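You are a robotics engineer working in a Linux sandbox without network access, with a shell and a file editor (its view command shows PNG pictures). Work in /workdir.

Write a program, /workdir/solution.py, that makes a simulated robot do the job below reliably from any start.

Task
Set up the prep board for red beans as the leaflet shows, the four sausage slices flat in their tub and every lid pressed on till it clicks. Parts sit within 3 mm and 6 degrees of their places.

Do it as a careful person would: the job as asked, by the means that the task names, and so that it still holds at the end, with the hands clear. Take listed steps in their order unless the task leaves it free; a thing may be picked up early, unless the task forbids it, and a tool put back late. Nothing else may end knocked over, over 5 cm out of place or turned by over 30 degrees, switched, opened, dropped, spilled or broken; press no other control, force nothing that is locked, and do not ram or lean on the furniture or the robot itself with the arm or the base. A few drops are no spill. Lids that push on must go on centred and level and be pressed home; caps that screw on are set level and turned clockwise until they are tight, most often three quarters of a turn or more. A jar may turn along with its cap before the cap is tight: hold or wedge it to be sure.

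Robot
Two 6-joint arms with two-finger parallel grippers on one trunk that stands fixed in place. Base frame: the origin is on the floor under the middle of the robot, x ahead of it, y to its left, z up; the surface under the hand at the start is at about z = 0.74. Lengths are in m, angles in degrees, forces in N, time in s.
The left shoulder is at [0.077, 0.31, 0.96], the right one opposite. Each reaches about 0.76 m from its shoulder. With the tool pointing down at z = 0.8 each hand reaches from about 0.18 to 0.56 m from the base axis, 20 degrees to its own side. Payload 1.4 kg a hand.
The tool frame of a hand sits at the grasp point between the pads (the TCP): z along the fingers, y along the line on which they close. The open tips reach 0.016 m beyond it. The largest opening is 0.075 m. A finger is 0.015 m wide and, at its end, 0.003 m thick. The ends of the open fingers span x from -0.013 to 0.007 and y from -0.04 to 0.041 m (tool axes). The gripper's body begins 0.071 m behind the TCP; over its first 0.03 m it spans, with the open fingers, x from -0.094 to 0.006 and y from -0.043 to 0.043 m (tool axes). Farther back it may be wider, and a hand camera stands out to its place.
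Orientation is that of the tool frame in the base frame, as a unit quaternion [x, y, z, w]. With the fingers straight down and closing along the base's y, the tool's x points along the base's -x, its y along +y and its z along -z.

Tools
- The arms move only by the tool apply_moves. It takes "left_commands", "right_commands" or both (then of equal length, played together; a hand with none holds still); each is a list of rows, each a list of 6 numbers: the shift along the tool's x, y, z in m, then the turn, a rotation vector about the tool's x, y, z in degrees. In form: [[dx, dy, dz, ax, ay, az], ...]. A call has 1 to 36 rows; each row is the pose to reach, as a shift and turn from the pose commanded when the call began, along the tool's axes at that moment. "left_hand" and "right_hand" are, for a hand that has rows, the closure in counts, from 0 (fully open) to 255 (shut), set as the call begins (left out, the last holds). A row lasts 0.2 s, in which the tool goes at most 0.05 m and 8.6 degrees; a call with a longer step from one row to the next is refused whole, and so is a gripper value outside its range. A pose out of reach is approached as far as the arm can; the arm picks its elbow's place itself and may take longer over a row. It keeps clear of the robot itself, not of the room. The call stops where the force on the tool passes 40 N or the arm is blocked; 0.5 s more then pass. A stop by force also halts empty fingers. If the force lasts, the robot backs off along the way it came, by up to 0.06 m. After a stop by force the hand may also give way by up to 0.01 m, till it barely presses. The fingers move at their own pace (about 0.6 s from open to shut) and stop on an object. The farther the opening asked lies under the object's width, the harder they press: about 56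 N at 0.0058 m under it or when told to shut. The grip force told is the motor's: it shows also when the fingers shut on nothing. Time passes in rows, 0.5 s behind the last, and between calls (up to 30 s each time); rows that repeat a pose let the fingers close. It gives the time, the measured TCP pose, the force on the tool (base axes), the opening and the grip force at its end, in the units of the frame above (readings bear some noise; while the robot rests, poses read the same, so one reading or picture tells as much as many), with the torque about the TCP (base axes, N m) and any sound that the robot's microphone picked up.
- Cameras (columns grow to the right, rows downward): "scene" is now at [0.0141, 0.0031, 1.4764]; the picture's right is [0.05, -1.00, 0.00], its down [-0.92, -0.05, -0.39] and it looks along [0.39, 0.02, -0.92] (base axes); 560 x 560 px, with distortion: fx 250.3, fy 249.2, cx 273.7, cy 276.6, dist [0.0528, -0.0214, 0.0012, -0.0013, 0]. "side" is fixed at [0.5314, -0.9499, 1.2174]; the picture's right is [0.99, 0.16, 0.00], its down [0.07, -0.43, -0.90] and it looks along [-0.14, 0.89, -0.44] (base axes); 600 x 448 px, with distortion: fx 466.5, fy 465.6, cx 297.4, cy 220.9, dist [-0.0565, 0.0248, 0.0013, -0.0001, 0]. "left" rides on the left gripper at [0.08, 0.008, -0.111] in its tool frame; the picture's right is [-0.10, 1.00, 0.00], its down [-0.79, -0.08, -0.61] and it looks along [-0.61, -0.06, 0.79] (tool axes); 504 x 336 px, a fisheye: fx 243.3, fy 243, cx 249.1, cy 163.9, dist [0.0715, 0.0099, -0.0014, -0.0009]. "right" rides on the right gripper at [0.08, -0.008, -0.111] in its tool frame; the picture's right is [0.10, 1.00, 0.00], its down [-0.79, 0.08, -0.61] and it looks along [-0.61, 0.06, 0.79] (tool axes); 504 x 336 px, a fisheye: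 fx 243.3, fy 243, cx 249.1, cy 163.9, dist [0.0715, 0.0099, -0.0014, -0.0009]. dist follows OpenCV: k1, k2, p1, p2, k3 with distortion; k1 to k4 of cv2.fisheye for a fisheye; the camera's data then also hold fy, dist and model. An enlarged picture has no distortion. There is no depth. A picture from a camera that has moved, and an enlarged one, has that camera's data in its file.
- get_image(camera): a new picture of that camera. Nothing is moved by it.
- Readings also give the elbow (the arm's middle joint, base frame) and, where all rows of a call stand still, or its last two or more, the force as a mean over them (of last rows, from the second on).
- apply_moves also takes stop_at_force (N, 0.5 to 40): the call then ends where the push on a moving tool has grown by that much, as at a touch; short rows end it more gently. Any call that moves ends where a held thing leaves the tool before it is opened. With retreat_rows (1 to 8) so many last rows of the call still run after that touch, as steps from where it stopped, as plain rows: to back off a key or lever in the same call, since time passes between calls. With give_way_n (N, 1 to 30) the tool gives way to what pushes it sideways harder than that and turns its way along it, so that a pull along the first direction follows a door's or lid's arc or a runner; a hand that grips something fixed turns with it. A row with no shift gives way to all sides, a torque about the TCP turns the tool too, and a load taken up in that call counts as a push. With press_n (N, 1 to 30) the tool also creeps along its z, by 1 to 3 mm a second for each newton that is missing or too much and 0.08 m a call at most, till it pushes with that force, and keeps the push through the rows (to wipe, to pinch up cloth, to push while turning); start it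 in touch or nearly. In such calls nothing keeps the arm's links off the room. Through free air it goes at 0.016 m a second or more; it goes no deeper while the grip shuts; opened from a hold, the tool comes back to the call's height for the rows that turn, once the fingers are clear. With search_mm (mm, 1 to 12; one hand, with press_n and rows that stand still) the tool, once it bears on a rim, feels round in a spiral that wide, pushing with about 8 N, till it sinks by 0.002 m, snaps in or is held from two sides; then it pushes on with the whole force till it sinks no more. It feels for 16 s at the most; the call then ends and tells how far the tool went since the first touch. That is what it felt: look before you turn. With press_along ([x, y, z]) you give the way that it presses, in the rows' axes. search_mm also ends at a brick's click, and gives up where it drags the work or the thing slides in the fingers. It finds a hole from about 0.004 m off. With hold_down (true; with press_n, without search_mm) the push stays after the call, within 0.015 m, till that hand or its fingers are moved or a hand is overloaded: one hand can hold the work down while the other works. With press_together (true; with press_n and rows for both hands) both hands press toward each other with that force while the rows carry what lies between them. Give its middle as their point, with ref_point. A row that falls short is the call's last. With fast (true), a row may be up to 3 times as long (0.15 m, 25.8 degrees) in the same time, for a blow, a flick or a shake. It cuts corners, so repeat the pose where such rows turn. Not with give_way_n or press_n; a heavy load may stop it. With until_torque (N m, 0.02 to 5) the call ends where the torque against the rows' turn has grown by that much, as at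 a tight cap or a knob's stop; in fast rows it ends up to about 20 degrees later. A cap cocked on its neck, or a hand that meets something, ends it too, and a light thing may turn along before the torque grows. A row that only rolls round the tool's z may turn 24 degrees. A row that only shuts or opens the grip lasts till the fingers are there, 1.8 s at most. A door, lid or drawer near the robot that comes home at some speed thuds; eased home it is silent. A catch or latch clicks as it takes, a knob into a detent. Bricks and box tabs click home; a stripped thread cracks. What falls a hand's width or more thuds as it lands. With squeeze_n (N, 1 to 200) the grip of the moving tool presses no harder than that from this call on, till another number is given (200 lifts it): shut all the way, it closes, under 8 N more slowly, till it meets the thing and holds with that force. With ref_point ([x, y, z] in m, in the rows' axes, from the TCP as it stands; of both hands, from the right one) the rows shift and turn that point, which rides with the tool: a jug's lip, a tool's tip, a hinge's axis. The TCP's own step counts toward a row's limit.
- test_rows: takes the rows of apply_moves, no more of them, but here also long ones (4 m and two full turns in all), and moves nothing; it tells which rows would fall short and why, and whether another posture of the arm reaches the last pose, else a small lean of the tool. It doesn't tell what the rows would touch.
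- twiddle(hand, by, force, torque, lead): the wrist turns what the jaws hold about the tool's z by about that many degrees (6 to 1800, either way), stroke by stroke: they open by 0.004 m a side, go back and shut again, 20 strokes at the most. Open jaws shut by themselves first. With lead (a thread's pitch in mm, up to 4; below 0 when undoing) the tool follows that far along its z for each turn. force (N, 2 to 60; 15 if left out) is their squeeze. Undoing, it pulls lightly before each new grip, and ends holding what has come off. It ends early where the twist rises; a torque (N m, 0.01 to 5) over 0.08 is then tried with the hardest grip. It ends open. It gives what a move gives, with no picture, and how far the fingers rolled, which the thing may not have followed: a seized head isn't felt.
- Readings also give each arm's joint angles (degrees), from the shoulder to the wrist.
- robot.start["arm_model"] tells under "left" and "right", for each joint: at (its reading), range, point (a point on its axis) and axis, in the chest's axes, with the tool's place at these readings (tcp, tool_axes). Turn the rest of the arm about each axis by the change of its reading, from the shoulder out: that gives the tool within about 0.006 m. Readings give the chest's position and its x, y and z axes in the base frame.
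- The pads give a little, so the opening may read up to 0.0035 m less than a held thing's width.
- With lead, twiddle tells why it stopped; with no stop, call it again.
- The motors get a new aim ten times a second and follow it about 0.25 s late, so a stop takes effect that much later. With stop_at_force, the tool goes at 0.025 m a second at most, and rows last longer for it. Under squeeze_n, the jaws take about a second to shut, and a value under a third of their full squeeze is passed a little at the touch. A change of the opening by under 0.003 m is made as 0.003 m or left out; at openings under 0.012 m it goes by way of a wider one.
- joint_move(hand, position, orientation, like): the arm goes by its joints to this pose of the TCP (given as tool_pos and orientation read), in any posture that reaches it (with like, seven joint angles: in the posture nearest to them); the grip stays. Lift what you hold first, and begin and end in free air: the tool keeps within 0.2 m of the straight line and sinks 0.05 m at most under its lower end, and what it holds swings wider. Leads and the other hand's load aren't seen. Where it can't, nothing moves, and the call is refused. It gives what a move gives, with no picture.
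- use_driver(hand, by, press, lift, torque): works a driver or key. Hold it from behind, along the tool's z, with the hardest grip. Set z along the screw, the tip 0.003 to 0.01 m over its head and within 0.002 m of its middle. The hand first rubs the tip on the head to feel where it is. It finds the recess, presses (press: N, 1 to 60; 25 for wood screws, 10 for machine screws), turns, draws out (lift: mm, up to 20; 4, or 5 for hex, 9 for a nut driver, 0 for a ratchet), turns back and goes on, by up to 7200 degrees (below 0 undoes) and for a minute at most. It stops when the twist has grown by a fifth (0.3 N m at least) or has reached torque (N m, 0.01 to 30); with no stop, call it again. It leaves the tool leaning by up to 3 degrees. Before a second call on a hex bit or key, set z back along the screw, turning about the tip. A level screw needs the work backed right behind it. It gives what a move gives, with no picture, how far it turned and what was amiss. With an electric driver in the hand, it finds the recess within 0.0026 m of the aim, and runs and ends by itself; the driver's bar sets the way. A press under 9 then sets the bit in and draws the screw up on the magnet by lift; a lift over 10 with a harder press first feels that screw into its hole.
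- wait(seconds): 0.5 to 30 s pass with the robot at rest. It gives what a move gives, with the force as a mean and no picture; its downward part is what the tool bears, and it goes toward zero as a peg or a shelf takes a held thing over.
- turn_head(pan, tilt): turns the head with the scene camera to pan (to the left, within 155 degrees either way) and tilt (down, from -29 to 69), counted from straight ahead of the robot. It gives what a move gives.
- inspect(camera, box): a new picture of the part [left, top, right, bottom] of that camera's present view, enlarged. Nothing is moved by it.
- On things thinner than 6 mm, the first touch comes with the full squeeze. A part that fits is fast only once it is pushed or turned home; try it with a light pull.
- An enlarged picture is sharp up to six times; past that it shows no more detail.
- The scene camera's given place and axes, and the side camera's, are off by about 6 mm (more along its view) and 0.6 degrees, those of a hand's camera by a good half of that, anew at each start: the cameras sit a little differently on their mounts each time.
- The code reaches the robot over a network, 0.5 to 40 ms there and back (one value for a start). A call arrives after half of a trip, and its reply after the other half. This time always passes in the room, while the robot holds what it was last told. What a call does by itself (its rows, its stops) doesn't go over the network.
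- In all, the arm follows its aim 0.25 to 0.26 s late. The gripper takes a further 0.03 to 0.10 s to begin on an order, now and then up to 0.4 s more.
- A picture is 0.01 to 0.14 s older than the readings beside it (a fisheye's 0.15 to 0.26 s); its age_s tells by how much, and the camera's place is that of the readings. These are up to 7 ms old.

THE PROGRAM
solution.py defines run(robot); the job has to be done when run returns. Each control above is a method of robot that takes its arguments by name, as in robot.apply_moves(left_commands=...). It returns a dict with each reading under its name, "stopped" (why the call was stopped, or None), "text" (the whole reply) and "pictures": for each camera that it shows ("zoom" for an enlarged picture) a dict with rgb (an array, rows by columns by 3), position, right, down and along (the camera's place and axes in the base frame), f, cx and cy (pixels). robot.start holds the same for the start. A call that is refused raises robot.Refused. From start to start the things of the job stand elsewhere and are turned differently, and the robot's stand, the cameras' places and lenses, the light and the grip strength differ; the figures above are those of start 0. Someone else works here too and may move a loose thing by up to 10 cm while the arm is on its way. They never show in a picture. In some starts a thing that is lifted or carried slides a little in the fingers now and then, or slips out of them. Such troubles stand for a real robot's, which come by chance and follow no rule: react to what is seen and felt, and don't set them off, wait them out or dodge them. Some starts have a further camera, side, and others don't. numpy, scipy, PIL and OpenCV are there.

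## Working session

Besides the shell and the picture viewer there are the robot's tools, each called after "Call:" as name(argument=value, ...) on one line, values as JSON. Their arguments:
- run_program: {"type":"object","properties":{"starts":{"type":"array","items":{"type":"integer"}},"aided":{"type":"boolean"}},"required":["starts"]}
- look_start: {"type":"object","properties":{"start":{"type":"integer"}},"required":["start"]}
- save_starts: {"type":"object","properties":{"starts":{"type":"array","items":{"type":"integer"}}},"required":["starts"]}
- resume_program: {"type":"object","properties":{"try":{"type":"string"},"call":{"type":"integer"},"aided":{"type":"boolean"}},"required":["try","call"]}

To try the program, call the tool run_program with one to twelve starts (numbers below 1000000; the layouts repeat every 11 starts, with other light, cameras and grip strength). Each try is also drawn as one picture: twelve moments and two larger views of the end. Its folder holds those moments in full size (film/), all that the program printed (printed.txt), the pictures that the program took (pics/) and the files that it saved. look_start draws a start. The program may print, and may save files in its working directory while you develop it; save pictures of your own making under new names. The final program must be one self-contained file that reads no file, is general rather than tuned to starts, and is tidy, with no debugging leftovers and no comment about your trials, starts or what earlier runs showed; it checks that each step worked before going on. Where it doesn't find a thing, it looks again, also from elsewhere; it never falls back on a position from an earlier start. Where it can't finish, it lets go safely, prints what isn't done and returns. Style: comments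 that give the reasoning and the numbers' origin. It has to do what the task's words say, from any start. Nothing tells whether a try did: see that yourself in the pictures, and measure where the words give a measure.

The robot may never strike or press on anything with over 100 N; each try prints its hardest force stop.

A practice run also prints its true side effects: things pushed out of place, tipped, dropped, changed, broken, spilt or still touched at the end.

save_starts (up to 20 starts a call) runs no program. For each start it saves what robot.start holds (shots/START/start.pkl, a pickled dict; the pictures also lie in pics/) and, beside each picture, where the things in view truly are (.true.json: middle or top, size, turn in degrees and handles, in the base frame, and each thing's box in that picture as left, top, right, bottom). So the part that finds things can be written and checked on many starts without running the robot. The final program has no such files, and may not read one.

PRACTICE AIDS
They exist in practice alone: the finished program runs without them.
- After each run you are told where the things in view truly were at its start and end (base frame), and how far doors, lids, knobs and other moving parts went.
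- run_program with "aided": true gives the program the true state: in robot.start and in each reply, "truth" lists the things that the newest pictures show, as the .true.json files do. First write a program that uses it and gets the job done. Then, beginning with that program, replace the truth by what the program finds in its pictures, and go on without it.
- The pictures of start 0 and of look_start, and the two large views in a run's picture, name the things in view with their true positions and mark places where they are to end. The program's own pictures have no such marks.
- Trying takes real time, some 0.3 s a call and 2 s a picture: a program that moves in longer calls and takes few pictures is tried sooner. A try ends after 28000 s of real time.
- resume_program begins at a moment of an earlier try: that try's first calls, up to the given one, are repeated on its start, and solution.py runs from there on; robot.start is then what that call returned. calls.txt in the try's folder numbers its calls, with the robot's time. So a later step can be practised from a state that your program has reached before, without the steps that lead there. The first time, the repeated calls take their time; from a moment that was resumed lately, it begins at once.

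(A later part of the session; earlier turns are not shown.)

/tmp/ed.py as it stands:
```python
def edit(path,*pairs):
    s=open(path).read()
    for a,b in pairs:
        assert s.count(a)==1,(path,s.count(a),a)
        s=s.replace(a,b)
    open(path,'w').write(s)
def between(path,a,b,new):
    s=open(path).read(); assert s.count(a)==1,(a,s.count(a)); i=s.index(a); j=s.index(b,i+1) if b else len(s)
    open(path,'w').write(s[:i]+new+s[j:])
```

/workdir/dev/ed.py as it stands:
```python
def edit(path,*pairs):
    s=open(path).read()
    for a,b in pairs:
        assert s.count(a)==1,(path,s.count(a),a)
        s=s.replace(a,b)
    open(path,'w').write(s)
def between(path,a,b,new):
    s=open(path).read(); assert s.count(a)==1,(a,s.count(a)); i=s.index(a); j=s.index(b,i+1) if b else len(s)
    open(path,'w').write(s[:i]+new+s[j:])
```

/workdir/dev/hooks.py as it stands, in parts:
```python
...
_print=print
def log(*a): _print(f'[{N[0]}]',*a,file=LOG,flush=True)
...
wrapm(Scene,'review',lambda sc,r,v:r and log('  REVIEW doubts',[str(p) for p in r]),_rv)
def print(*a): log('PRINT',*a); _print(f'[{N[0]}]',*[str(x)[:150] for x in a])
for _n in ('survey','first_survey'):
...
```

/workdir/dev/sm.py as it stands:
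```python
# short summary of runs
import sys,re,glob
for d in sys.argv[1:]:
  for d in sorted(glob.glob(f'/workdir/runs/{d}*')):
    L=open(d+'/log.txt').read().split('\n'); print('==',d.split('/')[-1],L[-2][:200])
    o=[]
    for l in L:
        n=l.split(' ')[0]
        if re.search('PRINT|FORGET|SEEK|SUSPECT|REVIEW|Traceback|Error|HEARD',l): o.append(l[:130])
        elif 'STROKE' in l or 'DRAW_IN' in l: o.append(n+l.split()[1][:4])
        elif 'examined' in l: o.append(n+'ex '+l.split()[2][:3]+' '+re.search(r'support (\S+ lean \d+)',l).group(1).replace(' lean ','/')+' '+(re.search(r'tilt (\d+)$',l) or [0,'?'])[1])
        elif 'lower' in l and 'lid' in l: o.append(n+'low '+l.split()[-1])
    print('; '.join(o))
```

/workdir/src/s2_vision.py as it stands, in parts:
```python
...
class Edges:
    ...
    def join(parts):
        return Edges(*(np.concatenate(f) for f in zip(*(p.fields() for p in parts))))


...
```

Call:
run_program(starts=[11,12,16,21], aided=true)

```text
start 11: the program ran to its end; ended at 703 s after 368 calls; force stops 20, the hardest at 79 N; side effects: none; picture: runs/023_start11/film.png
truly, at the start (base frame, m): prep board middle [0.515, 0.129, 0.751], turned -91.0 degrees; celery tub middle [0.547, 0.467, 0.77], turned -88.0 degrees; pepper tub middle [0.704, 0.359, 0.77], turned -99.0 degrees; onion tub middle [0.661, 0.087, 0.77], turned 171.0 degrees; sausage tub middle [0.665, 0.484, 0.77], turned 124.0 degrees; cajun seasoning jar middle [0.539, 0.342, 0.768], turned 148.0 degrees; black pepper jar middle [0.362, 0.289, 0.768], turned -154.0 degrees; bouillon jar middle [0.407, 0.439, 0.768], turned 152.0 degrees; thyme jar middle [0.666, 0.206, 0.768], turned 4.0 degrees; thick sausage slice middle [0.356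, -0.288, 0.746], turned 159.0 degrees; thick sausage slice middle [0.357, 0.043, 0.746], turned 145.0 degrees; thick sausage slice middle [0.657, -0.032, 0.746], turned -80.0 degrees; thick sausage slice middle [0.357, -0.211, 0.746], turned -132.0 degrees; tub lid middle [0.604, -0.127, 0.747], turned -92.0 degrees; tub lid middle [0.633, -0.434, 0.747], turned 105.0 degrees; tub lid middle [0.452, -0.359, 0.747], turned -108.0 degrees
truly, at the end (base frame, m): prep board middle [0.515, 0.129, 0.751], turned -91.0 degrees; celery tub middle [0.559, 0.248, 0.778], turned -63.0 degrees; pepper tub middle [0.557, 0.169, 0.778], turned -127.0 degrees; onion tub middle [0.556, 0.089, 0.778], turned 138.0 degrees; sausage tub middle [0.554, 0.008, 0.778], turned 67.0 degrees; cajun seasoning jar middle [0.539, 0.342, 0.768], turned 148.0 degrees; black pepper jar middle [0.362, 0.289, 0.768], turned -154.0 degrees; bouillon jar middle [0.407, 0.439, 0.768], turned 152.0 degrees; thyme jar middle [0.666, 0.206, 0.768], turned 4.0 degrees; thick sausage slice middle [0.553, 0.008, 0.783], turned -101.0 degrees; thick sausage slice middle [0.555, 0.007, 0.758], turned 135.0 degrees; thick sausage slice middle [0.553, 0.005, 0.771], turned -38.0 degrees; thick sausage slice middle [0.555, 0.008, 0.796], turned -156.0 degrees; tub lid middle [0.604, -0.127, 0.747], turned -92.0 degrees; tub lid middle [0.633, -0.434, 0.747], turned 105.0 degrees; tub lid middle [0.556, 0.089, 0.807], turned -52.0 degrees
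e readings are from after the stop).
[354] Trouble: the right hand stopped in row 5 (right hand): the force on the tool passed its limit at 43 N (the readings are from after the stop).
[355] Trouble: the right hand stopped in row 5 (right hand): the force on the tool passed its limit at 40 N (the readings are from after the stop).
[356] Trouble: the right hand stopped in row 4 (right hand): the force on the tool passed its limit at 40 N (the readings are from after the stop).
[357] Trouble: the right hand stopped in row 4 (right hand): the force on the tool passed its limit at 54 N (the readings are from after the stop).
[358] Trouble: the right hand stopped in row 5 (right hand): the force on the tool passed its limit at 40 N (the readings are from after the stop).
[359] Trouble: the right hand stopped in row 4 (right hand): the force on the tool passed its limit at 50 N (the readings are from after the stop).
[360] Trouble: the right hand stopped in row 5 (right hand): the force on the tool passed its limit at 40 N (the readings are from after the stop).
[361] Trouble: the right hand stopped in row 5 (right hand): the force on the tool passed its limit at 59 N (the readings are from after the stop).
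[362] Trouble: the right hand stopped in row 5 (right hand): the force on the tool passed its limit at 40 N (the readings are from after the stop).
[363] Trouble: the right hand stopped in row 4 (right hand): the force on the tool passed its limit at 40 N (the readings are from after the stop).
[364] Trouble: the right hand stopped in row 5 (right hand): the force on the tool passed its limit at 69 N (the readings are from after the stop).
[365] Trouble: the right hand stopped in row 4 (right hand): the force on the tool passed its limit at 40 N (the readings are from after the stop).
[366] Trouble: the right hand stopped in row 5 (right hand): the force on the tool passed its limit at 40 N (the readings are from after the stop).
[367] Trouble: the right hand stopped in row 5 (right hand): the force on the tool passed its limit at 79 N (the readings are from after the stop).
[368] Trouble: the right hand stopped in row 7 (right hand): the arm was blocked.
[368] Not done: the yellow lid is not in its place.
[368] Not done: the green lid is not in its place.
[368] Not done: the orange jar is not in its place.
[368] Not done: the black jar is not in its place.
[368] Not done: the yellow jar is not in its place.
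[368] Not done: the brown jar is not in its place.

start 12: the program ran to its end; ended at 988 s after 545 calls; force stops 0; side effects: none; picture: runs/023_start12/film.png
truly, at the start (base frame, m): prep board middle [0.567, 0.129, 0.751], turned -90.0 degrees; celery tub middle [0.424, 0.383, 0.77], turned 139.0 degrees; pepper tub middle [0.387, 0.503, 0.77], turned 14.0 degrees; onion tub middle [0.686, 0.367, 0.77], turned -16.0 degrees; sausage tub middle [0.373, 0.243, 0.77], turned 48.0 degrees; cajun seasoning jar middle [0.47, 0.537, 0.768], turned 66.0 degrees; black pepper jar middle [0.503, 0.392, 0.768], turned 152.0 degrees; bouillon jar middle [0.5, 0.46, 0.768], turned -15.0 degrees; thyme jar middle [0.688, 0.041, 0.768], turned -123.0 degrees; thick sausage slice middle [0.337, 0.139, 0.746], turned 9.0 degrees; thick sausage slice middle [0.694, 0.161, 0.746], turned 26.0 degrees; thick sausage slice middle [0.356, -0.111, 0.746], turned 59.0 degrees; thick sausage slice middle [0.429, -0.405, 0.746], turned 142.0 degrees; tub lid middle [0.675, -0.1, 0.747], turned 106.0 degrees; tub lid middle [0.684, -0.248, 0.747], turned -145.0 degrees; tub lid middle [0.791, -0.363, 0.747], turned 68.0 degrees
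truly, at the end (base frame, m): prep board middle [0.567, 0.129, 0.751], turned -90.0 degrees; celery tub middle [0.61, 0.249, 0.778], turned 131.0 degrees; pepper tub middle [0.61, 0.169, 0.778], turned -52.0 degrees; onion tub middle [0.61, 0.089, 0.778], turned -78.0 degrees; sausage tub middle [0.61, 0.009, 0.778], turned 19.0 degrees; cajun seasoning jar middle [0.53, 0.249, 0.776], turned 49.0 degrees; black pepper jar middle [0.53, 0.169, 0.776], turned 144.0 degrees; bouillon jar middle [0.53, 0.089, 0.776], turned -70.0 degrees; thyme jar middle [0.53, 0.009, 0.776], turned -153.0 degrees; thick sausage slice middle [0.612, 0.012, 0.758], turned -5.0 degrees; thick sausage slice middle [0.609, 0.009, 0.783], turned -11.0 degrees; thick sausage slice middle [0.61, 0.009, 0.796], turned 87.0 degrees; thick sausage slice middle [0.611, 0.009, 0.771], turned -152.0 degrees; tub lid middle [0.61, 0.249, 0.807], turned 141.0 degrees; tub lid middle [0.61, 0.169, 0.807], turned -107.0 degrees; tub lid middle [0.61, 0.089, 0.807], turned 121.0 degrees
[82] Trouble: the white tub is not where it was.

start 16: the program ran to its end; ended at 186 s after 127 calls; force stops 29, the hardest at 66 N; side effects: pb onion tub is still touched; picture: runs/023_start16/film.png
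truly, at the start (base frame, m): prep board middle [0.453, 0.022, 0.751], turned 37.0 degrees; celery tub middle [0.663, 0.318, 0.77], turned 38.0 degrees; pepper tub middle [0.561, 0.249, 0.77], turned -141.0 degrees; onion tub middle [0.538, 0.357, 0.77], turned -160.0 degrees; sausage tub middle [0.472, 0.273, 0.77], turned -167.0 degrees; cajun seasoning jar middle [0.398, 0.339, 0.768], turned 22.0 degrees; black pepper jar middle [0.446, 0.475, 0.768], turned 69.0 degrees; bouillon jar middle [0.742, 0.253, 0.768], turned 134.0 degrees; thyme jar middle [0.368, 0.256, 0.768], turned -134.0 degrees; thick sausage slice middle [0.613, -0.198, 0.746], turned 172.0 degrees; thick sausage slice middle [0.519, -0.42, 0.746], turned -109.0 degrees; thick sausage slice middle [0.51, -0.263, 0.751], turned 134.0 degrees; thick sausage slice middle [0.299, -0.291, 0.746], turned 102.0 degrees; tub lid middle [0.692, -0.366, 0.747], turned -21.0 degrees; tub lid middle [0.528, -0.546, 0.747], turned 9.0 degrees; tub lid middle [0.419, -0.481, 0.747], turned 50.0 degrees
truly, at the end (base frame, m): prep board middle [0.453, 0.022, 0.751], turned 37.0 degrees; celery tub middle [0.663, 0.318, 0.77], turned 38.0 degrees; pepper tub middle [0.561, 0.249, 0.77], turned -141.0 degrees; onion tub middle [0.564, 0.367, 0.802], turned -160.0 degrees; sausage tub middle [0.523, 0.128, 0.778], turned 126.0 degrees; cajun seasoning jar middle [0.398, 0.339, 0.768], turned 22.0 degrees; black pepper jar middle [0.446, 0.475, 0.768], turned 69.0 degrees; bouillon jar middle [0.742, 0.253, 0.768], turned 134.0 degrees; thyme jar middle [0.368, 0.256, 0.768], turned -134.0 degrees; thick sausage slice middle [0.613, -0.198, 0.746], turned 172.0 degrees; thick sausage slice middle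 [0.519, -0.42, 0.746], turned -109.0 degrees; thick sausage slice middle [0.51, -0.263, 0.751], turned 134.0 degrees; thick sausage slice middle [0.299, -0.291, 0.746], turned 102.0 degrees; tub lid middle [0.692, -0.366, 0.747], turned -21.0 degrees; tub lid middle [0.528, -0.546, 0.747], turned 9.0 degrees; tub lid middle [0.419, -0.481, 0.747], turned 50.0 degrees
ool passed its limit at 58 N (the readings are from after the stop).
[106] Trouble: the left hand stopped in row 4 (left hand): the force on the tool passed its limit at 54 N (the readings are from after the stop).
[108] Trouble: the left hand stopped in row 5 (left hand): the force on the tool passed its limit at 40 N (the readings are from after the stop).
[110] Trouble: the left hand stopped in row 4 (left hand): the force on the tool passed its limit at 40 N (the readings are from after the stop).
[112] Trouble: the left hand stopped in row 5 (left hand): the force on the tool passed its limit at 40 N (the readings are from after the stop).
[114] Trouble: the left hand falls short.
[115] Trouble: the left hand stopped in row 1 (left hand): the force on the tool passed its limit at 40 N (the readings are from after the stop).
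[117] Trouble: the left hand stopped in row 4 (left hand): the force on the tool passed its limit at 40 N (the readings are from after the stop).
[119] Trouble: the left hand stopped in row 4 (left hand): the force on the tool passed its limit at 60 N (the readings are from after the stop).
[121] Trouble: the left hand stopped in row 4 (left hand): the force on the tool passed its limit at 40 N (the readings are from after the stop).
[123] Trouble: the left hand stopped in row 5 (left hand): the force on the tool passed its limit at 66 N (the readings are from after the stop).
[125] Trouble: the left hand stopped in row 4 (left hand): the force on the tool passed its limit at 40 N (the readings are from after the stop).
[127] Trouble: the left hand stopped in row 3 (left hand): the force on the tool passed its limit at 40 N (the readings are from after the stop).
[127] Not done: the yellow tub is not in its place.
[127] Not done: the green tub is not in its place.
[127] Not done: the white tub is not in its place.
[127] Not done: the sausage slice is not in its place.
[127] Not done: the sausage slice is not in its place.
[127] Not done: the sausage slice is not in its place.
[127] Not done: the sausage slice is not in its place.
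[127] Not done: the yellow lid is not in its place.
[127] Not done: the green lid is not in its place.
[127] Not done: the white lid is not in its place.
[127] Not done: the red lid is not in its place.
[127] Not done: the orange jar is not in its place.
[127] Not done: the black jar is not in its place.
[127] Not done: the yellow jar is not in its place.
[127] Not done: the brown jar is not in its place.

start 21: the program ran to its end; ended at 844 s after 462 calls; force stops 0; side effects: none; picture: runs/023_start21/film.png
truly, at the start (base frame, m): prep board middle [0.509, 0.085, 0.751], turned -88.0 degrees; celery tub middle [0.7, 0.425, 0.77], turned 104.0 degrees; pepper tub middle [0.361, 0.31, 0.77], turned -113.0 degrees; onion tub middle [0.65, 0.196, 0.77], turned -100.0 degrees; sausage tub middle [0.593, 0.528, 0.77], turned -93.0 degrees; cajun seasoning jar middle [0.726, 0.52, 0.768], turned -44.0 degrees; black pepper jar middle [0.499, 0.332, 0.768], turned 87.0 degrees; bouillon jar middle [0.606, 0.375, 0.768], turned -6.0 degrees; thyme jar middle [0.494, 0.497, 0.768], turned 91.0 degrees; thick sausage slice middle [0.496, -0.301, 0.746], turned 7.0 degrees; thick sausage slice middle [0.366, 0.076, 0.746], turned -150.0 degrees; thick sausage slice middle [0.419, -0.144, 0.746], turned -47.0 degrees; thick sausage slice middle [0.294, 0.109, 0.746], turned -83.0 degrees; tub lid middle [0.657, -0.123, 0.747], turned 29.0 degrees; tub lid middle [0.641, -0.389, 0.747], turned -145.0 degrees; tub lid middle [0.38, -0.379, 0.747], turned -17.0 degrees
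truly, at the end (base frame, m): prep board middle [0.51, 0.085, 0.751], turned -88.0 degrees; celery tub middle [0.548, 0.207, 0.778], turned 45.0 degrees; pepper tub middle [0.551, 0.126, 0.778], turned -175.0 degrees; onion tub middle [0.554, 0.046, 0.778], turned -147.0 degrees; sausage tub middle [0.556, -0.033, 0.778], turned -174.0 degrees; cajun seasoning jar middle [0.469, 0.204, 0.776], turned -76.0 degrees; black pepper jar middle [0.473, 0.123, 0.776], turned 9.0 degrees; bouillon jar middle [0.474, 0.044, 0.776], turned -17.0 degrees; thyme jar middle [0.477, -0.036, 0.776], turned 54.0 degrees; thick sausage slice middle [0.556, -0.034, 0.771], turned 106.0 degrees; thick sausage slice middle [0.556, -0.034, 0.796], turned -156.0 degrees; thick sausage slice middle [0.557, -0.033, 0.783], turned -13.0 degrees; thick sausage slice middle [0.558, -0.033, 0.758], turned -105.0 degrees; tub lid middle [0.548, 0.207, 0.807], turned -126.0 degrees; tub lid middle [0.551, 0.126, 0.807], turned 109.0 degrees; tub lid middle [0.554, 0.046, 0.807], turned 63.0 degrees
```

```bash
cd /workdir/dev; python3 sm.py 023
```

```text
== 023_start11 [368] END ['orange jar', 'black jar', 'yellow jar', 'brown jar', 'yellow lid', 'green lid']
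[146] PRINT Trouble: the sausage slice is not where it was.; [151]   REVIEW doubts ['sausage slice']; [151] FORGET sausage slice [ 0.6639 -0.0279  0.74  ] False; [215]ex sau 0.76/0 0; [236]low -1.3; [240]ex red 0.51/0 0; [261]   held white lid 0.69 SUSPECT [2.3, -0.4, -1.4, 0.0, 0.9, -0.0] change [0.0, 0.0, 0.0, 0.0, 0.0, 0.0] lean 0.4 foot [0.5636 ; [272]low 0.0; [277]ex whi 0.7/1 0; [287] PRINT Trouble: the right hand stopped in row 25 (right hand): the arm was blocked.; [293] PRINT Trouble: the right hand stopped in row 29 (right hand): the arm was blocked.; [299] PRINT Trouble: the right hand stopped in row 28 (right hand): the arm was blocked.; [305] PRINT Trouble: the right hand stopped in row 26 (right hand): the arm was blocked.; [311] PRINT Trouble: the right hand stopped in row 25 (right hand): the arm was blocked.; [317] PRINT Trouble: the right hand stopped in row 27 (right hand): the arm was blocked.; [323] PRINT Trouble: the right hand stopped in row 32 (right hand): the arm was blocked.; [329] PRINT Trouble: the right hand stopped in row 29 (right hand): the arm was blocked.; [335] PRINT Trouble: the right hand stopped in row 32 (right hand): the arm was blocked.; [341] PRINT Trouble: the right hand stopped in row 24 (right hand): the arm was blocked.; [347] PRINT Trouble: the right hand stopped in row 26 (right hand): the arm was blocked.; [348] PRINT Trouble: the right hand stopped in row 5 (right hand): the force on the tool passed its limit at 40 N (the readings ar; [349] PRINT Trouble: the right hand stopped in row 4 (right hand): the force on the tool passed its limit at 40 N (the readings ar; [350] PRINT Trouble: the right hand stopped in row 5 (right hand): the force on the tool passed its limit at 40 N (the readings ar; [351] PRINT Trouble: the right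 hand stopped in row 4 (right hand): the force on the tool passed its limit at 40 N (the readings ar; [352] PRINT Trouble: the right hand stopped in row 5 (right hand): the force on the tool passed its limit at 40 N (the readings ar; [353] PRINT Trouble: the right hand stopped in row 4 (right hand): the force on the tool passed its limit at 40 N (the readings ar; [354] PRINT Trouble: the right hand stopped in row 5 (right hand): the force on the tool passed its limit at 43 N (the readings ar; [355] PRINT Trouble: the right hand stopped in row 5 (right hand): the force on the tool passed its limit at 40 N (the readings ar; [356] PRINT Trouble: the right hand stopped in row 4 (right hand): the force on the tool passed its limit at 40 N (the readings ar; [357] PRINT Trouble: the right hand stopped in row 4 (right hand): the force on the tool passed its limit at 54 N (the readings ar; [358] PRINT Trouble: the right hand stopped in row 5 (right hand): the force on the tool passed its limit at 40 N (the readings ar; [359] PRINT Trouble: the right hand stopped in row 4 (right hand): the force on the tool passed its limit at 50 N (the readings ar; [360] PRINT Trouble: the right hand stopped in row 5 (right hand): the force on the tool passed its limit at 40 N (the readings ar; [361] PRINT Trouble: the right hand stopped in row 5 (right hand): the force on the tool passed its limit at 59 N (the readings ar; [362] PRINT Trouble: the right hand stopped in row 5 (right hand): the force on the tool passed its limit at 40 N (the readings ar; [363] PRINT Trouble: the right hand stopped in row 4 (right hand): the force on the tool passed its limit at 40 N (the readings ar; [364] PRINT Trouble: the right hand stopped in row 5 (right hand): the force on the tool passed its limit at 69 N (the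 readings ar; [365] PRINT Trouble: the right hand stopped in row 4 (right hand): the force on the tool passed its limit at 40 N (the readings ar; [366] PRINT Trouble: the right hand stopped in row 5 (right hand): the force on the tool passed its limit at 40 N (the readings ar; [367] PRINT Trouble: the right hand stopped in row 5 (right hand): the force on the tool passed its limit at 79 N (the readings ar; [368] PRINT Trouble: the right hand stopped in row 7 (right hand): the arm was blocked.; [368] PRINT Not done: the yellow lid is not in its place.; [368] PRINT Not done: the green lid is not in its place.; [368] PRINT Not done: the orange jar is not in its place.; [368] PRINT Not done: the black jar is not in its place.; [368] PRINT Not done: the yellow jar is not in its place.; [368] PRINT Not done: the brown jar is not in its place.
== 023_start12 [545] END []
[27]DRAW; [32]STRO; [41]DRAW; [45]STRO; [82] PRINT Trouble: the white tub is not where it was.; [87]   REVIEW doubts ['white tub']; [87] FORGET white tub [0.6845 0.3662 0.74  ] False; [262]ex sau 0.82/0 0; [306]low 0.7; [310]ex red 0.48/0 0; [338]low 0.1; [343]ex whi 0.69/1 0; [368]low -0.7; [389]low -1.5; [393]ex gre 0.49/1 0; [416]low -0.7; [438]low 2.7; [442]ex yel 0.53/1 0; [511]   held black jar 0.5 SUSPECT [5.5, -0.3, -5.6, -0.0, 2.7, 0.0] change [0.0, 0.0, 0.0, 0.0, 0.0, 0.0] lean 0.2 foot [0.5195 0; [513]   held black jar 0.52 SUSPECT [-2.3, 0.2, 1.5, 0.1, -1.1, -0.0] change [0.0, 0.0, 0.0, 0.0, 0.0, 0.0] lean 0.1 foot [0.5186 
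== 023_start16 [127] END ['yellow tub', 'green tub', 'white tub', 'orange jar', 'black jar', 'yellow jar', 'brown jar', 'yellow lid', 'green lid', 'white lid', 'red lid', 'sausage slice', 'sausage slice', 'sausage s
[66] PRINT Trouble: the left hand falls short.; [68] PRINT Trouble: the left hand falls short.; [70] PRINT Trouble: the left hand stopped in row 4 (left hand): the force on the tool passed its limit at 40 N (the readings are f; [72] PRINT Trouble: the left hand stopped in row 5 (left hand): the force on the tool passed its limit at 40 N (the readings are f; [74] PRINT Trouble: the left hand stopped in row 3 (left hand): the force on the tool passed its limit at 46 N (the readings are f; [76] PRINT Trouble: the left hand stopped in row 5 (left hand): the force on the tool passed its limit at 40 N (the readings are f; [78] PRINT Trouble: the left hand falls short.; [79] PRINT Trouble: the left hand stopped in row 2 (left hand): the force on the tool passed its limit at 40 N (the readings are f; [81] PRINT Trouble: the left hand stopped in row 5 (left hand): the force on the tool passed its limit at 40 N (the readings are f; [83] PRINT Trouble: the left hand stopped in row 3 (left hand): the force on the tool passed its limit at 40 N (the readings are f; [85] PRINT Trouble: the left hand stopped in row 5 (left hand): the force on the tool passed its limit at 55 N (the readings are f; [87] PRINT Trouble: the left hand stopped in row 4 (left hand): the force on the tool passed its limit at 40 N (the readings are f; [89] PRINT Trouble: the left hand stopped in row 4 (left hand): the force on the tool passed its limit at 40 N (the readings are f; [91] PRINT Trouble: the left hand stopped in row 5 (left hand): the force on the tool passed its limit at 56 N (the readings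 are f; [92] PRINT Trouble: the left hand stopped in row 2 (left hand): the force on the tool passed its limit at 40 N (the readings are f; [94] PRINT Trouble: the left hand stopped in row 5 (left hand): the force on the tool passed its limit at 40 N (the readings are f; [96] PRINT Trouble: the left hand stopped in row 5 (left hand): the force on the tool passed its limit at 40 N (the readings are f; [98] PRINT Trouble: the left hand stopped in row 4 (left hand): the force on the tool passed its limit at 40 N (the readings are f; [100] PRINT Trouble: the left hand stopped in row 3 (left hand): the force on the tool passed its limit at 40 N (the readings are ; [102] PRINT Trouble: the left hand stopped in row 6 (left hand): the force on the tool passed its limit at 40 N (the readings are ; [104] PRINT Trouble: the left hand stopped in row 5 (left hand): the force on the tool passed its limit at 58 N (the readings are ; [106] PRINT Trouble: the left hand stopped in row 4 (left hand): the force on the tool passed its limit at 54 N (the readings are ; [108] PRINT Trouble: the left hand stopped in row 5 (left hand): the force on the tool passed its limit at 40 N (the readings are ; [110] PRINT Trouble: the left hand stopped in row 4 (left hand): the force on the tool passed its limit at 40 N (the readings are ; [112] PRINT Trouble: the left hand stopped in row 5 (left hand): the force on the tool passed its limit at 40 N (the readings are ; [114] PRINT Trouble: the left hand falls short.; [115] PRINT Trouble: the left hand stopped in row 1 (left hand): the force on the tool passed its limit at 40 N (the readings are ; [117] PRINT Trouble: the left hand stopped in row 4 (left hand): the force on the tool passed its limit at 40 N (the readings are ; [119] PRINT Trouble: the left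 hand stopped in row 4 (left hand): the force on the tool passed its limit at 60 N (the readings are ; [121] PRINT Trouble: the left hand stopped in row 4 (left hand): the force on the tool passed its limit at 40 N (the readings are ; [123] PRINT Trouble: the left hand stopped in row 5 (left hand): the force on the tool passed its limit at 66 N (the readings are ; [125] PRINT Trouble: the left hand stopped in row 4 (left hand): the force on the tool passed its limit at 40 N (the readings are ; [127] PRINT Trouble: the left hand stopped in row 3 (left hand): the force on the tool passed its limit at 40 N (the readings are ; [127] PRINT Not done: the yellow tub is not in its place.; [127] PRINT Not done: the green tub is not in its place.; [127] PRINT Not done: the white tub is not in its place.; [127] PRINT Not done: the sausage slice is not in its place.; [127] PRINT Not done: the sausage slice is not in its place.; [127] PRINT Not done: the sausage slice is not in its place.; [127] PRINT Not done: the sausage slice is not in its place.; [127] PRINT Not done: the yellow lid is not in its place.; [127] PRINT Not done: the green lid is not in its place.; [127] PRINT Not done: the white lid is not in its place.; [127] PRINT Not done: the red lid is not in its place.; [127] PRINT Not done: the orange jar is not in its place.; [127] PRINT Not done: the black jar is not in its place.; [127] PRINT Not done: the yellow jar is not in its place.; [127] PRINT Not done: the brown jar is not in its place.
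== 023_start21 [462] END []
[195]ex sau 0.74/0 0; [219]low -1.5; [223]ex red 0.38/1 0; [243]   held white lid 0.48 SUSPECT [1.6, -0.1, -0.8, 0.1, -3.2, -0.1] change [0.0, 0.0, 0.0, 0.0, 0.0, 0.0] lean 0.2 foot [0.5508; [250]low -2.0; [255]ex whi 0.68/1 0; [276]   held green lid 0.67 SUSPECT [-1.8, 0.1, 1.3, 0.0, -1.7, -0.0] change [0.0, 0.0, 0.0, 0.0, 0.0, 0.0] lean 0.4 foot [0.318  ; [280]low -1.7; [300]low 0.3; [304]ex gre 0.55/1 0; [326]low 0.4; [345]   held yellow lid 0.42 SUSPECT [-0.8, 0.2, 1.3, 0.0, -4.8, -0.0] change [0.0, 0.0, 0.0, 0.0, 0.0, 0.0] lean 0.6 foot [0.5464; [349]low 1.4; [353]ex yel 0.66/10 9; [355]STRO; [361]ex yel 0.61/1 0; [363]STRO
```

```bash
cd /workdir/dev; python3 - <<'EOF'
from ed import *
edit('hooks.py',("def print(*a): log('PRINT',*a); _print(f'[{N[0]}]',*[str(x)[:150] for x in a])","def print(*a): log('PRINT',*a)"))
edit('sm.py',("    print('; '.join(o))","    o=[re.sub(r' +',' ',x.replace('PRINT Trouble: the','T').replace('Not done','ND')) for x in o if 'Not done' not in x]\n    print('; '.join(o)[:1300])"),("o.append(l[:130])","o.append(l[:75])"))
EOF
sed -n '/^\[5[89]\]/,/^\[71\]/p' ../runs/023_start16/log.txt | cut -c1-230 | head -32; echo; sed -n '/^\[28[3-6]\]/,/^\[294\]/p' ../runs/023_start11/log.txt | cut -c1-230 | head -14; sed -n '/^\[34[67]\]/,/^\[349\]/p' ../runs/023_start11/log.txt | cut -c1-230 | head -8
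```

```text
[58]   view (0.88, 385) corr [-3.0, 0.2, 1.9, -0.5, -0.0, -0.0] {'white tub': 1.0}
[58]    target white tub | est-true [-0.8, 3.8, -0.0] tilt 0
[59]   l send n=1 t=104.6 {'pace': 0.01, 'lag': 0.022, 'rest': 3} op=None z=0.8292 err=[-1.3, -0.3, 1.3, -0.1, -0.2, -0.3] F=[0.1, 0.3, 0.1] w=0.0724 g=0.0 
[60]   view (0.87, 244) corr [0.5, 0.4, -0.5, -0.1, -0.1, 0.0] {'white tub': 1.0}
[60]    target white tub | est-true [-1.9, 3.4, -0.0] tilt 0
[61]   l send n=1 t=106.0 {'pace': 0.01, 'lag': 0.022} op=None z=0.8181 err=[-2.5, -0.7, -3.1, -0.3, 0.3, -0.3] F=[3.1, 0.8, -0.3] w=0.0724 g=0.0 
[62]   l send n=1 t=107.1 {'pace': 0.01, 'lag': 0.022} op=None z=0.8229 err=[1.5, 0.3, 2.1, -0.2, -0.5, -0.3] F=[-3.1, 0.0, -0.2] w=0.0724 g=0.0 
[63]   l send n=1 t=109.2 {'pace': 0.005, 'lag': 0.022, 'stop_at_force': 8} op=None z=0.7976 err=[-0.7, 0.2, 1.7, -0.2, -0.2, -0.3] F=[-0.4, -0.1, 0.5] w=0.0724 g=0.0 
[64]   l send n=0 t=112.5 {'rest': 7, 'squeeze_n': 15} op=0 z=0.7973 err=[0.6, 0.6, 1.4, -0.0, -0.0, -0.2] F=[0.9, 0.2, 0.8] w=0.0533 g=11.5 
[65]   l send n=0 t=113.4  op=None z=0.7973 err=[0.5, 0.6, 1.4, -0.0, -0.0, -0.2] F=[2.3, 0.8, 1.4] w=0.0533 g=11.2 
[65] SEAT left tilt 0 bite 0 rel -70 at [0.4629 0.0911 0.748 ] r=0.454 cost 0.5
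[66]    TRUE new place onion tub [0.548, 0.358, 0.845] tilt 3 nearest old [0.538, 0.357, 0.77]
[66] PRINT Trouble: the left hand falls short.
[67]   l send n=0 t=116.1  op=None z=0.8865 err=[28.7, 5.1, 0.6, 1.3, -6.7, 0.0] F=[-4.4, -0.6, -2.4] w=0.0533 g=11.0 
[67] SET_DOWN left tilt 0 bite 0 rel 70 at [0.56 0.38 0.74] r=0.506 cost 0.3
[68] PRINT Trouble: the left hand falls short.
[69]   l send n=0 t=118.6  op=None z=0.8938 err=[22.4, 4.7, 4.2, 0.8, -5.2, 0.1] F=[-4.1, -0.8, -2.1] w=0.0533 g=11.6 
[69] SET_DOWN left tilt 0 bite 0 rel 100 at [0.58 0.38 0.74] r=0.526 cost 0.3
[70]    TRUE new place onion tub [0.581, 0.365, 0.833] tilt 10 nearest old [0.548, 0.358, 0.845]
[70] PRINT Trouble: the left hand stopped in row 4 (left hand): the force on the tool passed its limit at 40 N (the readings are from after the stop).
[71]   l send n=0 t=120.7  op=None z=0.8740 err=[-3.0, -0.3, 1.8, -0.1, 0.5, -0.0] F=[3.9, 0.6, -0.5] w=0.0533 g=11.3 

[283]   l send n=1 t=501.4 {'pace': 0.005, 'rest': 3} op=None z=0.8304 err=[16.5, -7.9, 14.3, -1.8, -4.3, 0.1] F=[-0.9, 0.2, 13.7] w=0.0 g=20.1  heard=snap
[284]   l send n=4 t=503.1  op=None z=0.8339 err=[-0.3, 0.0, -0.1, 0.0, 0.1, 0.1] F=[0.3, -0.1, 1.6] w=0.0 g=20.0 
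[284] TAKE green lid right tilt 24 bite 1 rel 0 at [ 0.6426 -0.4367  0.74  ] r=0.598 cost 0.4
[285]   l send n=5 t=506.6 {'pace': 0.035, 'lag': 0.022, 'rest': 0} op=None z=0.8460 err=[0.7, -1.0, -3.5, 0.0, -0.0, 0.0] F=[-0.3, 0.1, -0.9] w=0.0 g=20.1 
[286]   l send n=16 t=511.4 {'pace': 0.035, 'lag': 0.022, 'rest': 5} op=None z=1.3093 err=[0.0, 0.1, -0.7, 0.0, -0.0, 0.0] F=[0.2, -0.4, 0.5] w=0.0 g=20.0 
[287] PRINT Trouble: the right hand stopped in row 25 (right hand): the arm was blocked.
[288]   r send n=16 t=523.0 {'pace': 0.035, 'lag': 0.022, 'rest': 5} op=None z=1.3125 err=[-5.7, 0.3, 2.7, 0.0, -1.0, 0.1] F=[0.5, -0.1, 1.0] w=0.0748 g=0.1 
[292] SURVEY 17 missing []
[292] TAKE green lid right tilt 24 bite 1 rel 0 at [ 0.6426 -0.4367  0.74  ] r=0.598 cost 0.4
[293] PRINT Trouble: the right hand stopped in row 29 (right hand): the arm was blocked.
[294]   r send n=16 t=537.6 {'pace': 0.035, 'lag': 0.022, 'rest': 5} op=None z=1.3135 err=[-1.6, -0.8, 3.8, 0.0, -1.0, -0.1] F=[0.6, -0.3, 0.6] w=0.0748 g=0.1 
[346] SURVEY 17 missing []
[346] TAKE green lid right tilt 24 bite 1 rel 0 at [ 0.6426 -0.4367  0.74  ] r=0.598 cost 0.4
[347] PRINT Trouble: the right hand stopped in row 26 (right hand): the arm was blocked.
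[348] PRINT Trouble: the right hand stopped in row 5 (right hand): the force on the tool passed its limit at 40 N (the readings are from after the stop).
[349] PRINT Trouble: the right hand stopped in row 4 (right hand): the force on the tool passed its limit at 40 N (the readings are from after the stop).
```

View /workdir/runs/023_start11/film.png

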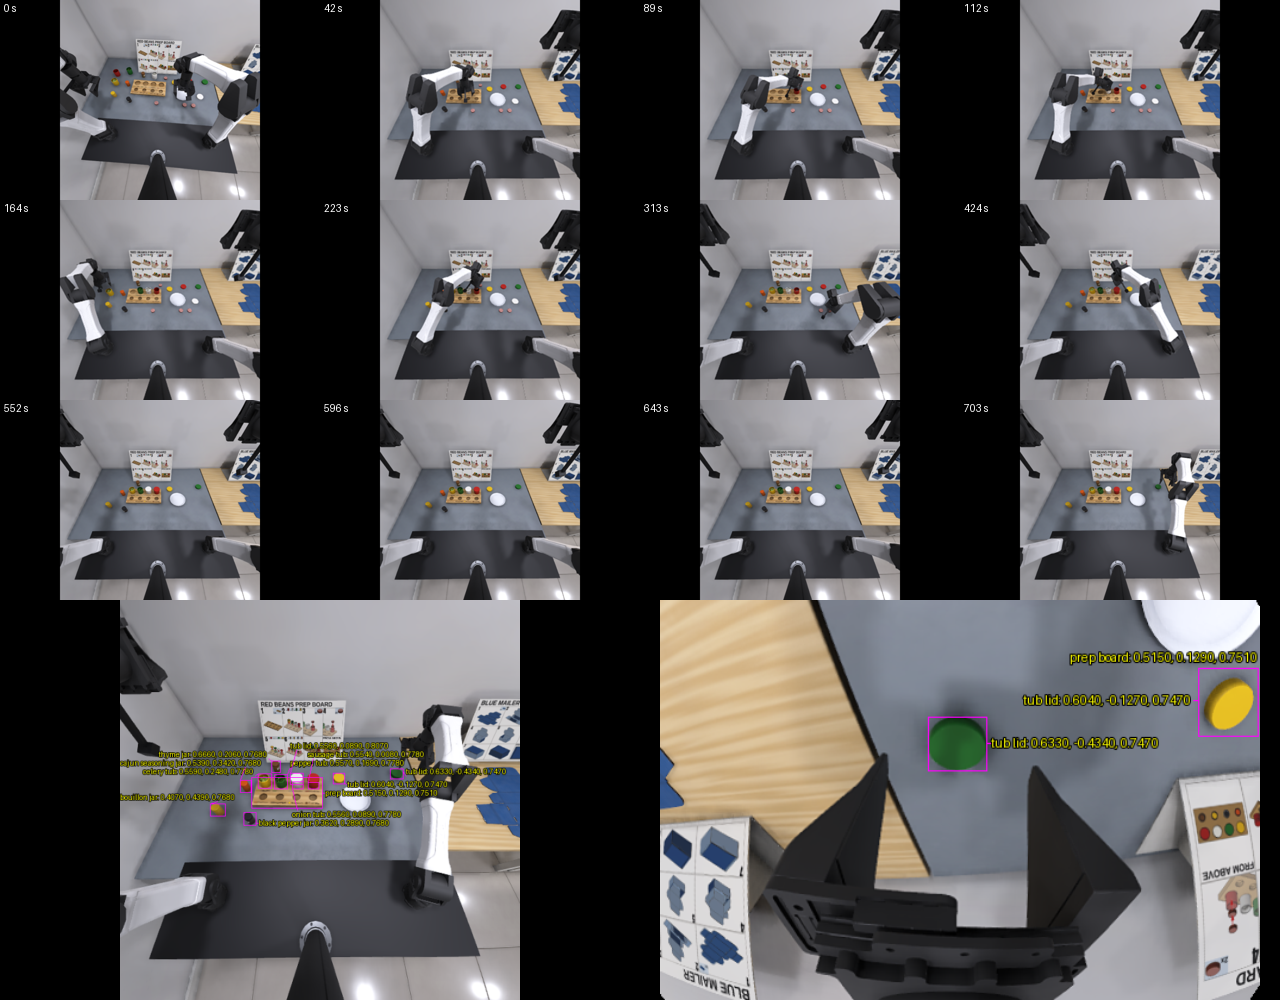

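```bash
cd /workdir; wc -l src/*.py; ls runs | tail -20
```

```text
    98 src/s1_geom.py
   475 src/s2_vision.py
   189 src/s3_arm.py
   322 src/s4_find.py
   398 src/s5_plan.py
   256 src/s6_hand.py
   410 src/s7_job.py
  2148 total
010_start7
011_start7
012_start7
013_start7
014_start7
015_start3
015_start7
016_start3
017_start12
017_start20
018_start12
018_start20
019_start12
020_start0
021_start12
022_start12
023_start11
023_start12
023_start16
023_start21
```

```bash
cd /workdir; cat src/s1_geom.py; ls src
```

```text
import collections
import copy
import functools
import itertools
import math

import cv2
import numpy as np
from scipy.spatial.transform import Rotation

# ---------------------------------------------------------------------------
# Geometry
# ---------------------------------------------------------------------------

DEG = math.pi / 180
UP = np.array([0.0, 0.0, 1.0])
TABLE_Z = 0.74


def rot_x(a):
    c, s = math.cos(a), math.sin(a)
    return np.array([[1, 0, 0], [0, c, -s], [0, s, c]])


def rot_y(a):
    c, s = math.cos(a), math.sin(a)
    return np.array([[c, 0, s], [0, 1, 0], [-s, 0, c]])


def rot_z(a):
    c, s = math.cos(a), math.sin(a)
    return np.array([[c, -s, 0], [s, c, 0], [0, 0, 1]])


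def rot(vector):
    return cv2.Rodrigues(np.asarray(vector, float))[0]


def rotvec(matrix):
    return Rotation.from_matrix(matrix).as_rotvec()


def norm(v):
    return np.linalg.norm(v, axis=-1)


def unit(v):
    return v / (norm(v)[..., None] + 1e-12)


def wrap(angle):
    return (angle + math.pi) % (2 * math.pi) - math.pi


def swing(a, b):
    """The shortest rotation that turns the unit vector a into b."""
    axis = np.cross(a, b)
    return rot(unit(axis) * math.atan2(norm(axis), a @ b))


class Pose:
    """A frame: its origin p and its axes, the columns of R."""

    def __init__(self, p=(0, 0, 0), R=None):
        self.p = np.array(p, float)
        self.R = np.eye(3) if R is None else np.array(R, float)

    def __matmul__(self, other):
        return Pose(self.p + self.R @ other.p, self.R @ other.R)

    def inverse(self):
        return Pose(-self.R.T @ self.p, self.R.T)

    def world(self, points):
        return np.asarray(points) @ self.R.T + self.p

    def local(self, points):
        return (np.asarray(points) - self.p) @ self.R

    def shifted(self, shift):
        return Pose(self.p + shift, self.R)

    def nudged(self, step):
        """Shifted by step[:3] and turned about its origin by step[3:], in the outer axes."""
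        return Pose(self.p + step[:3], rot(step[3:]) @ self.R)

    def step_to(self, other):
        return np.r_[other.p - self.p, rotvec(other.R @ self.R.T)]

    def toward(self, other, share):
        return self.nudged(self.step_to(other) * share)

    @property
    def lean(self):
        """The angle between its z axis and the vertical."""
        return math.acos(min(1.0, max(-1.0, self.R[2, 2])))


s1_geom.py
s2_vision.py
s3_arm.py
s4_find.py
s5_plan.py
s6_hand.py
s7_job.py
```

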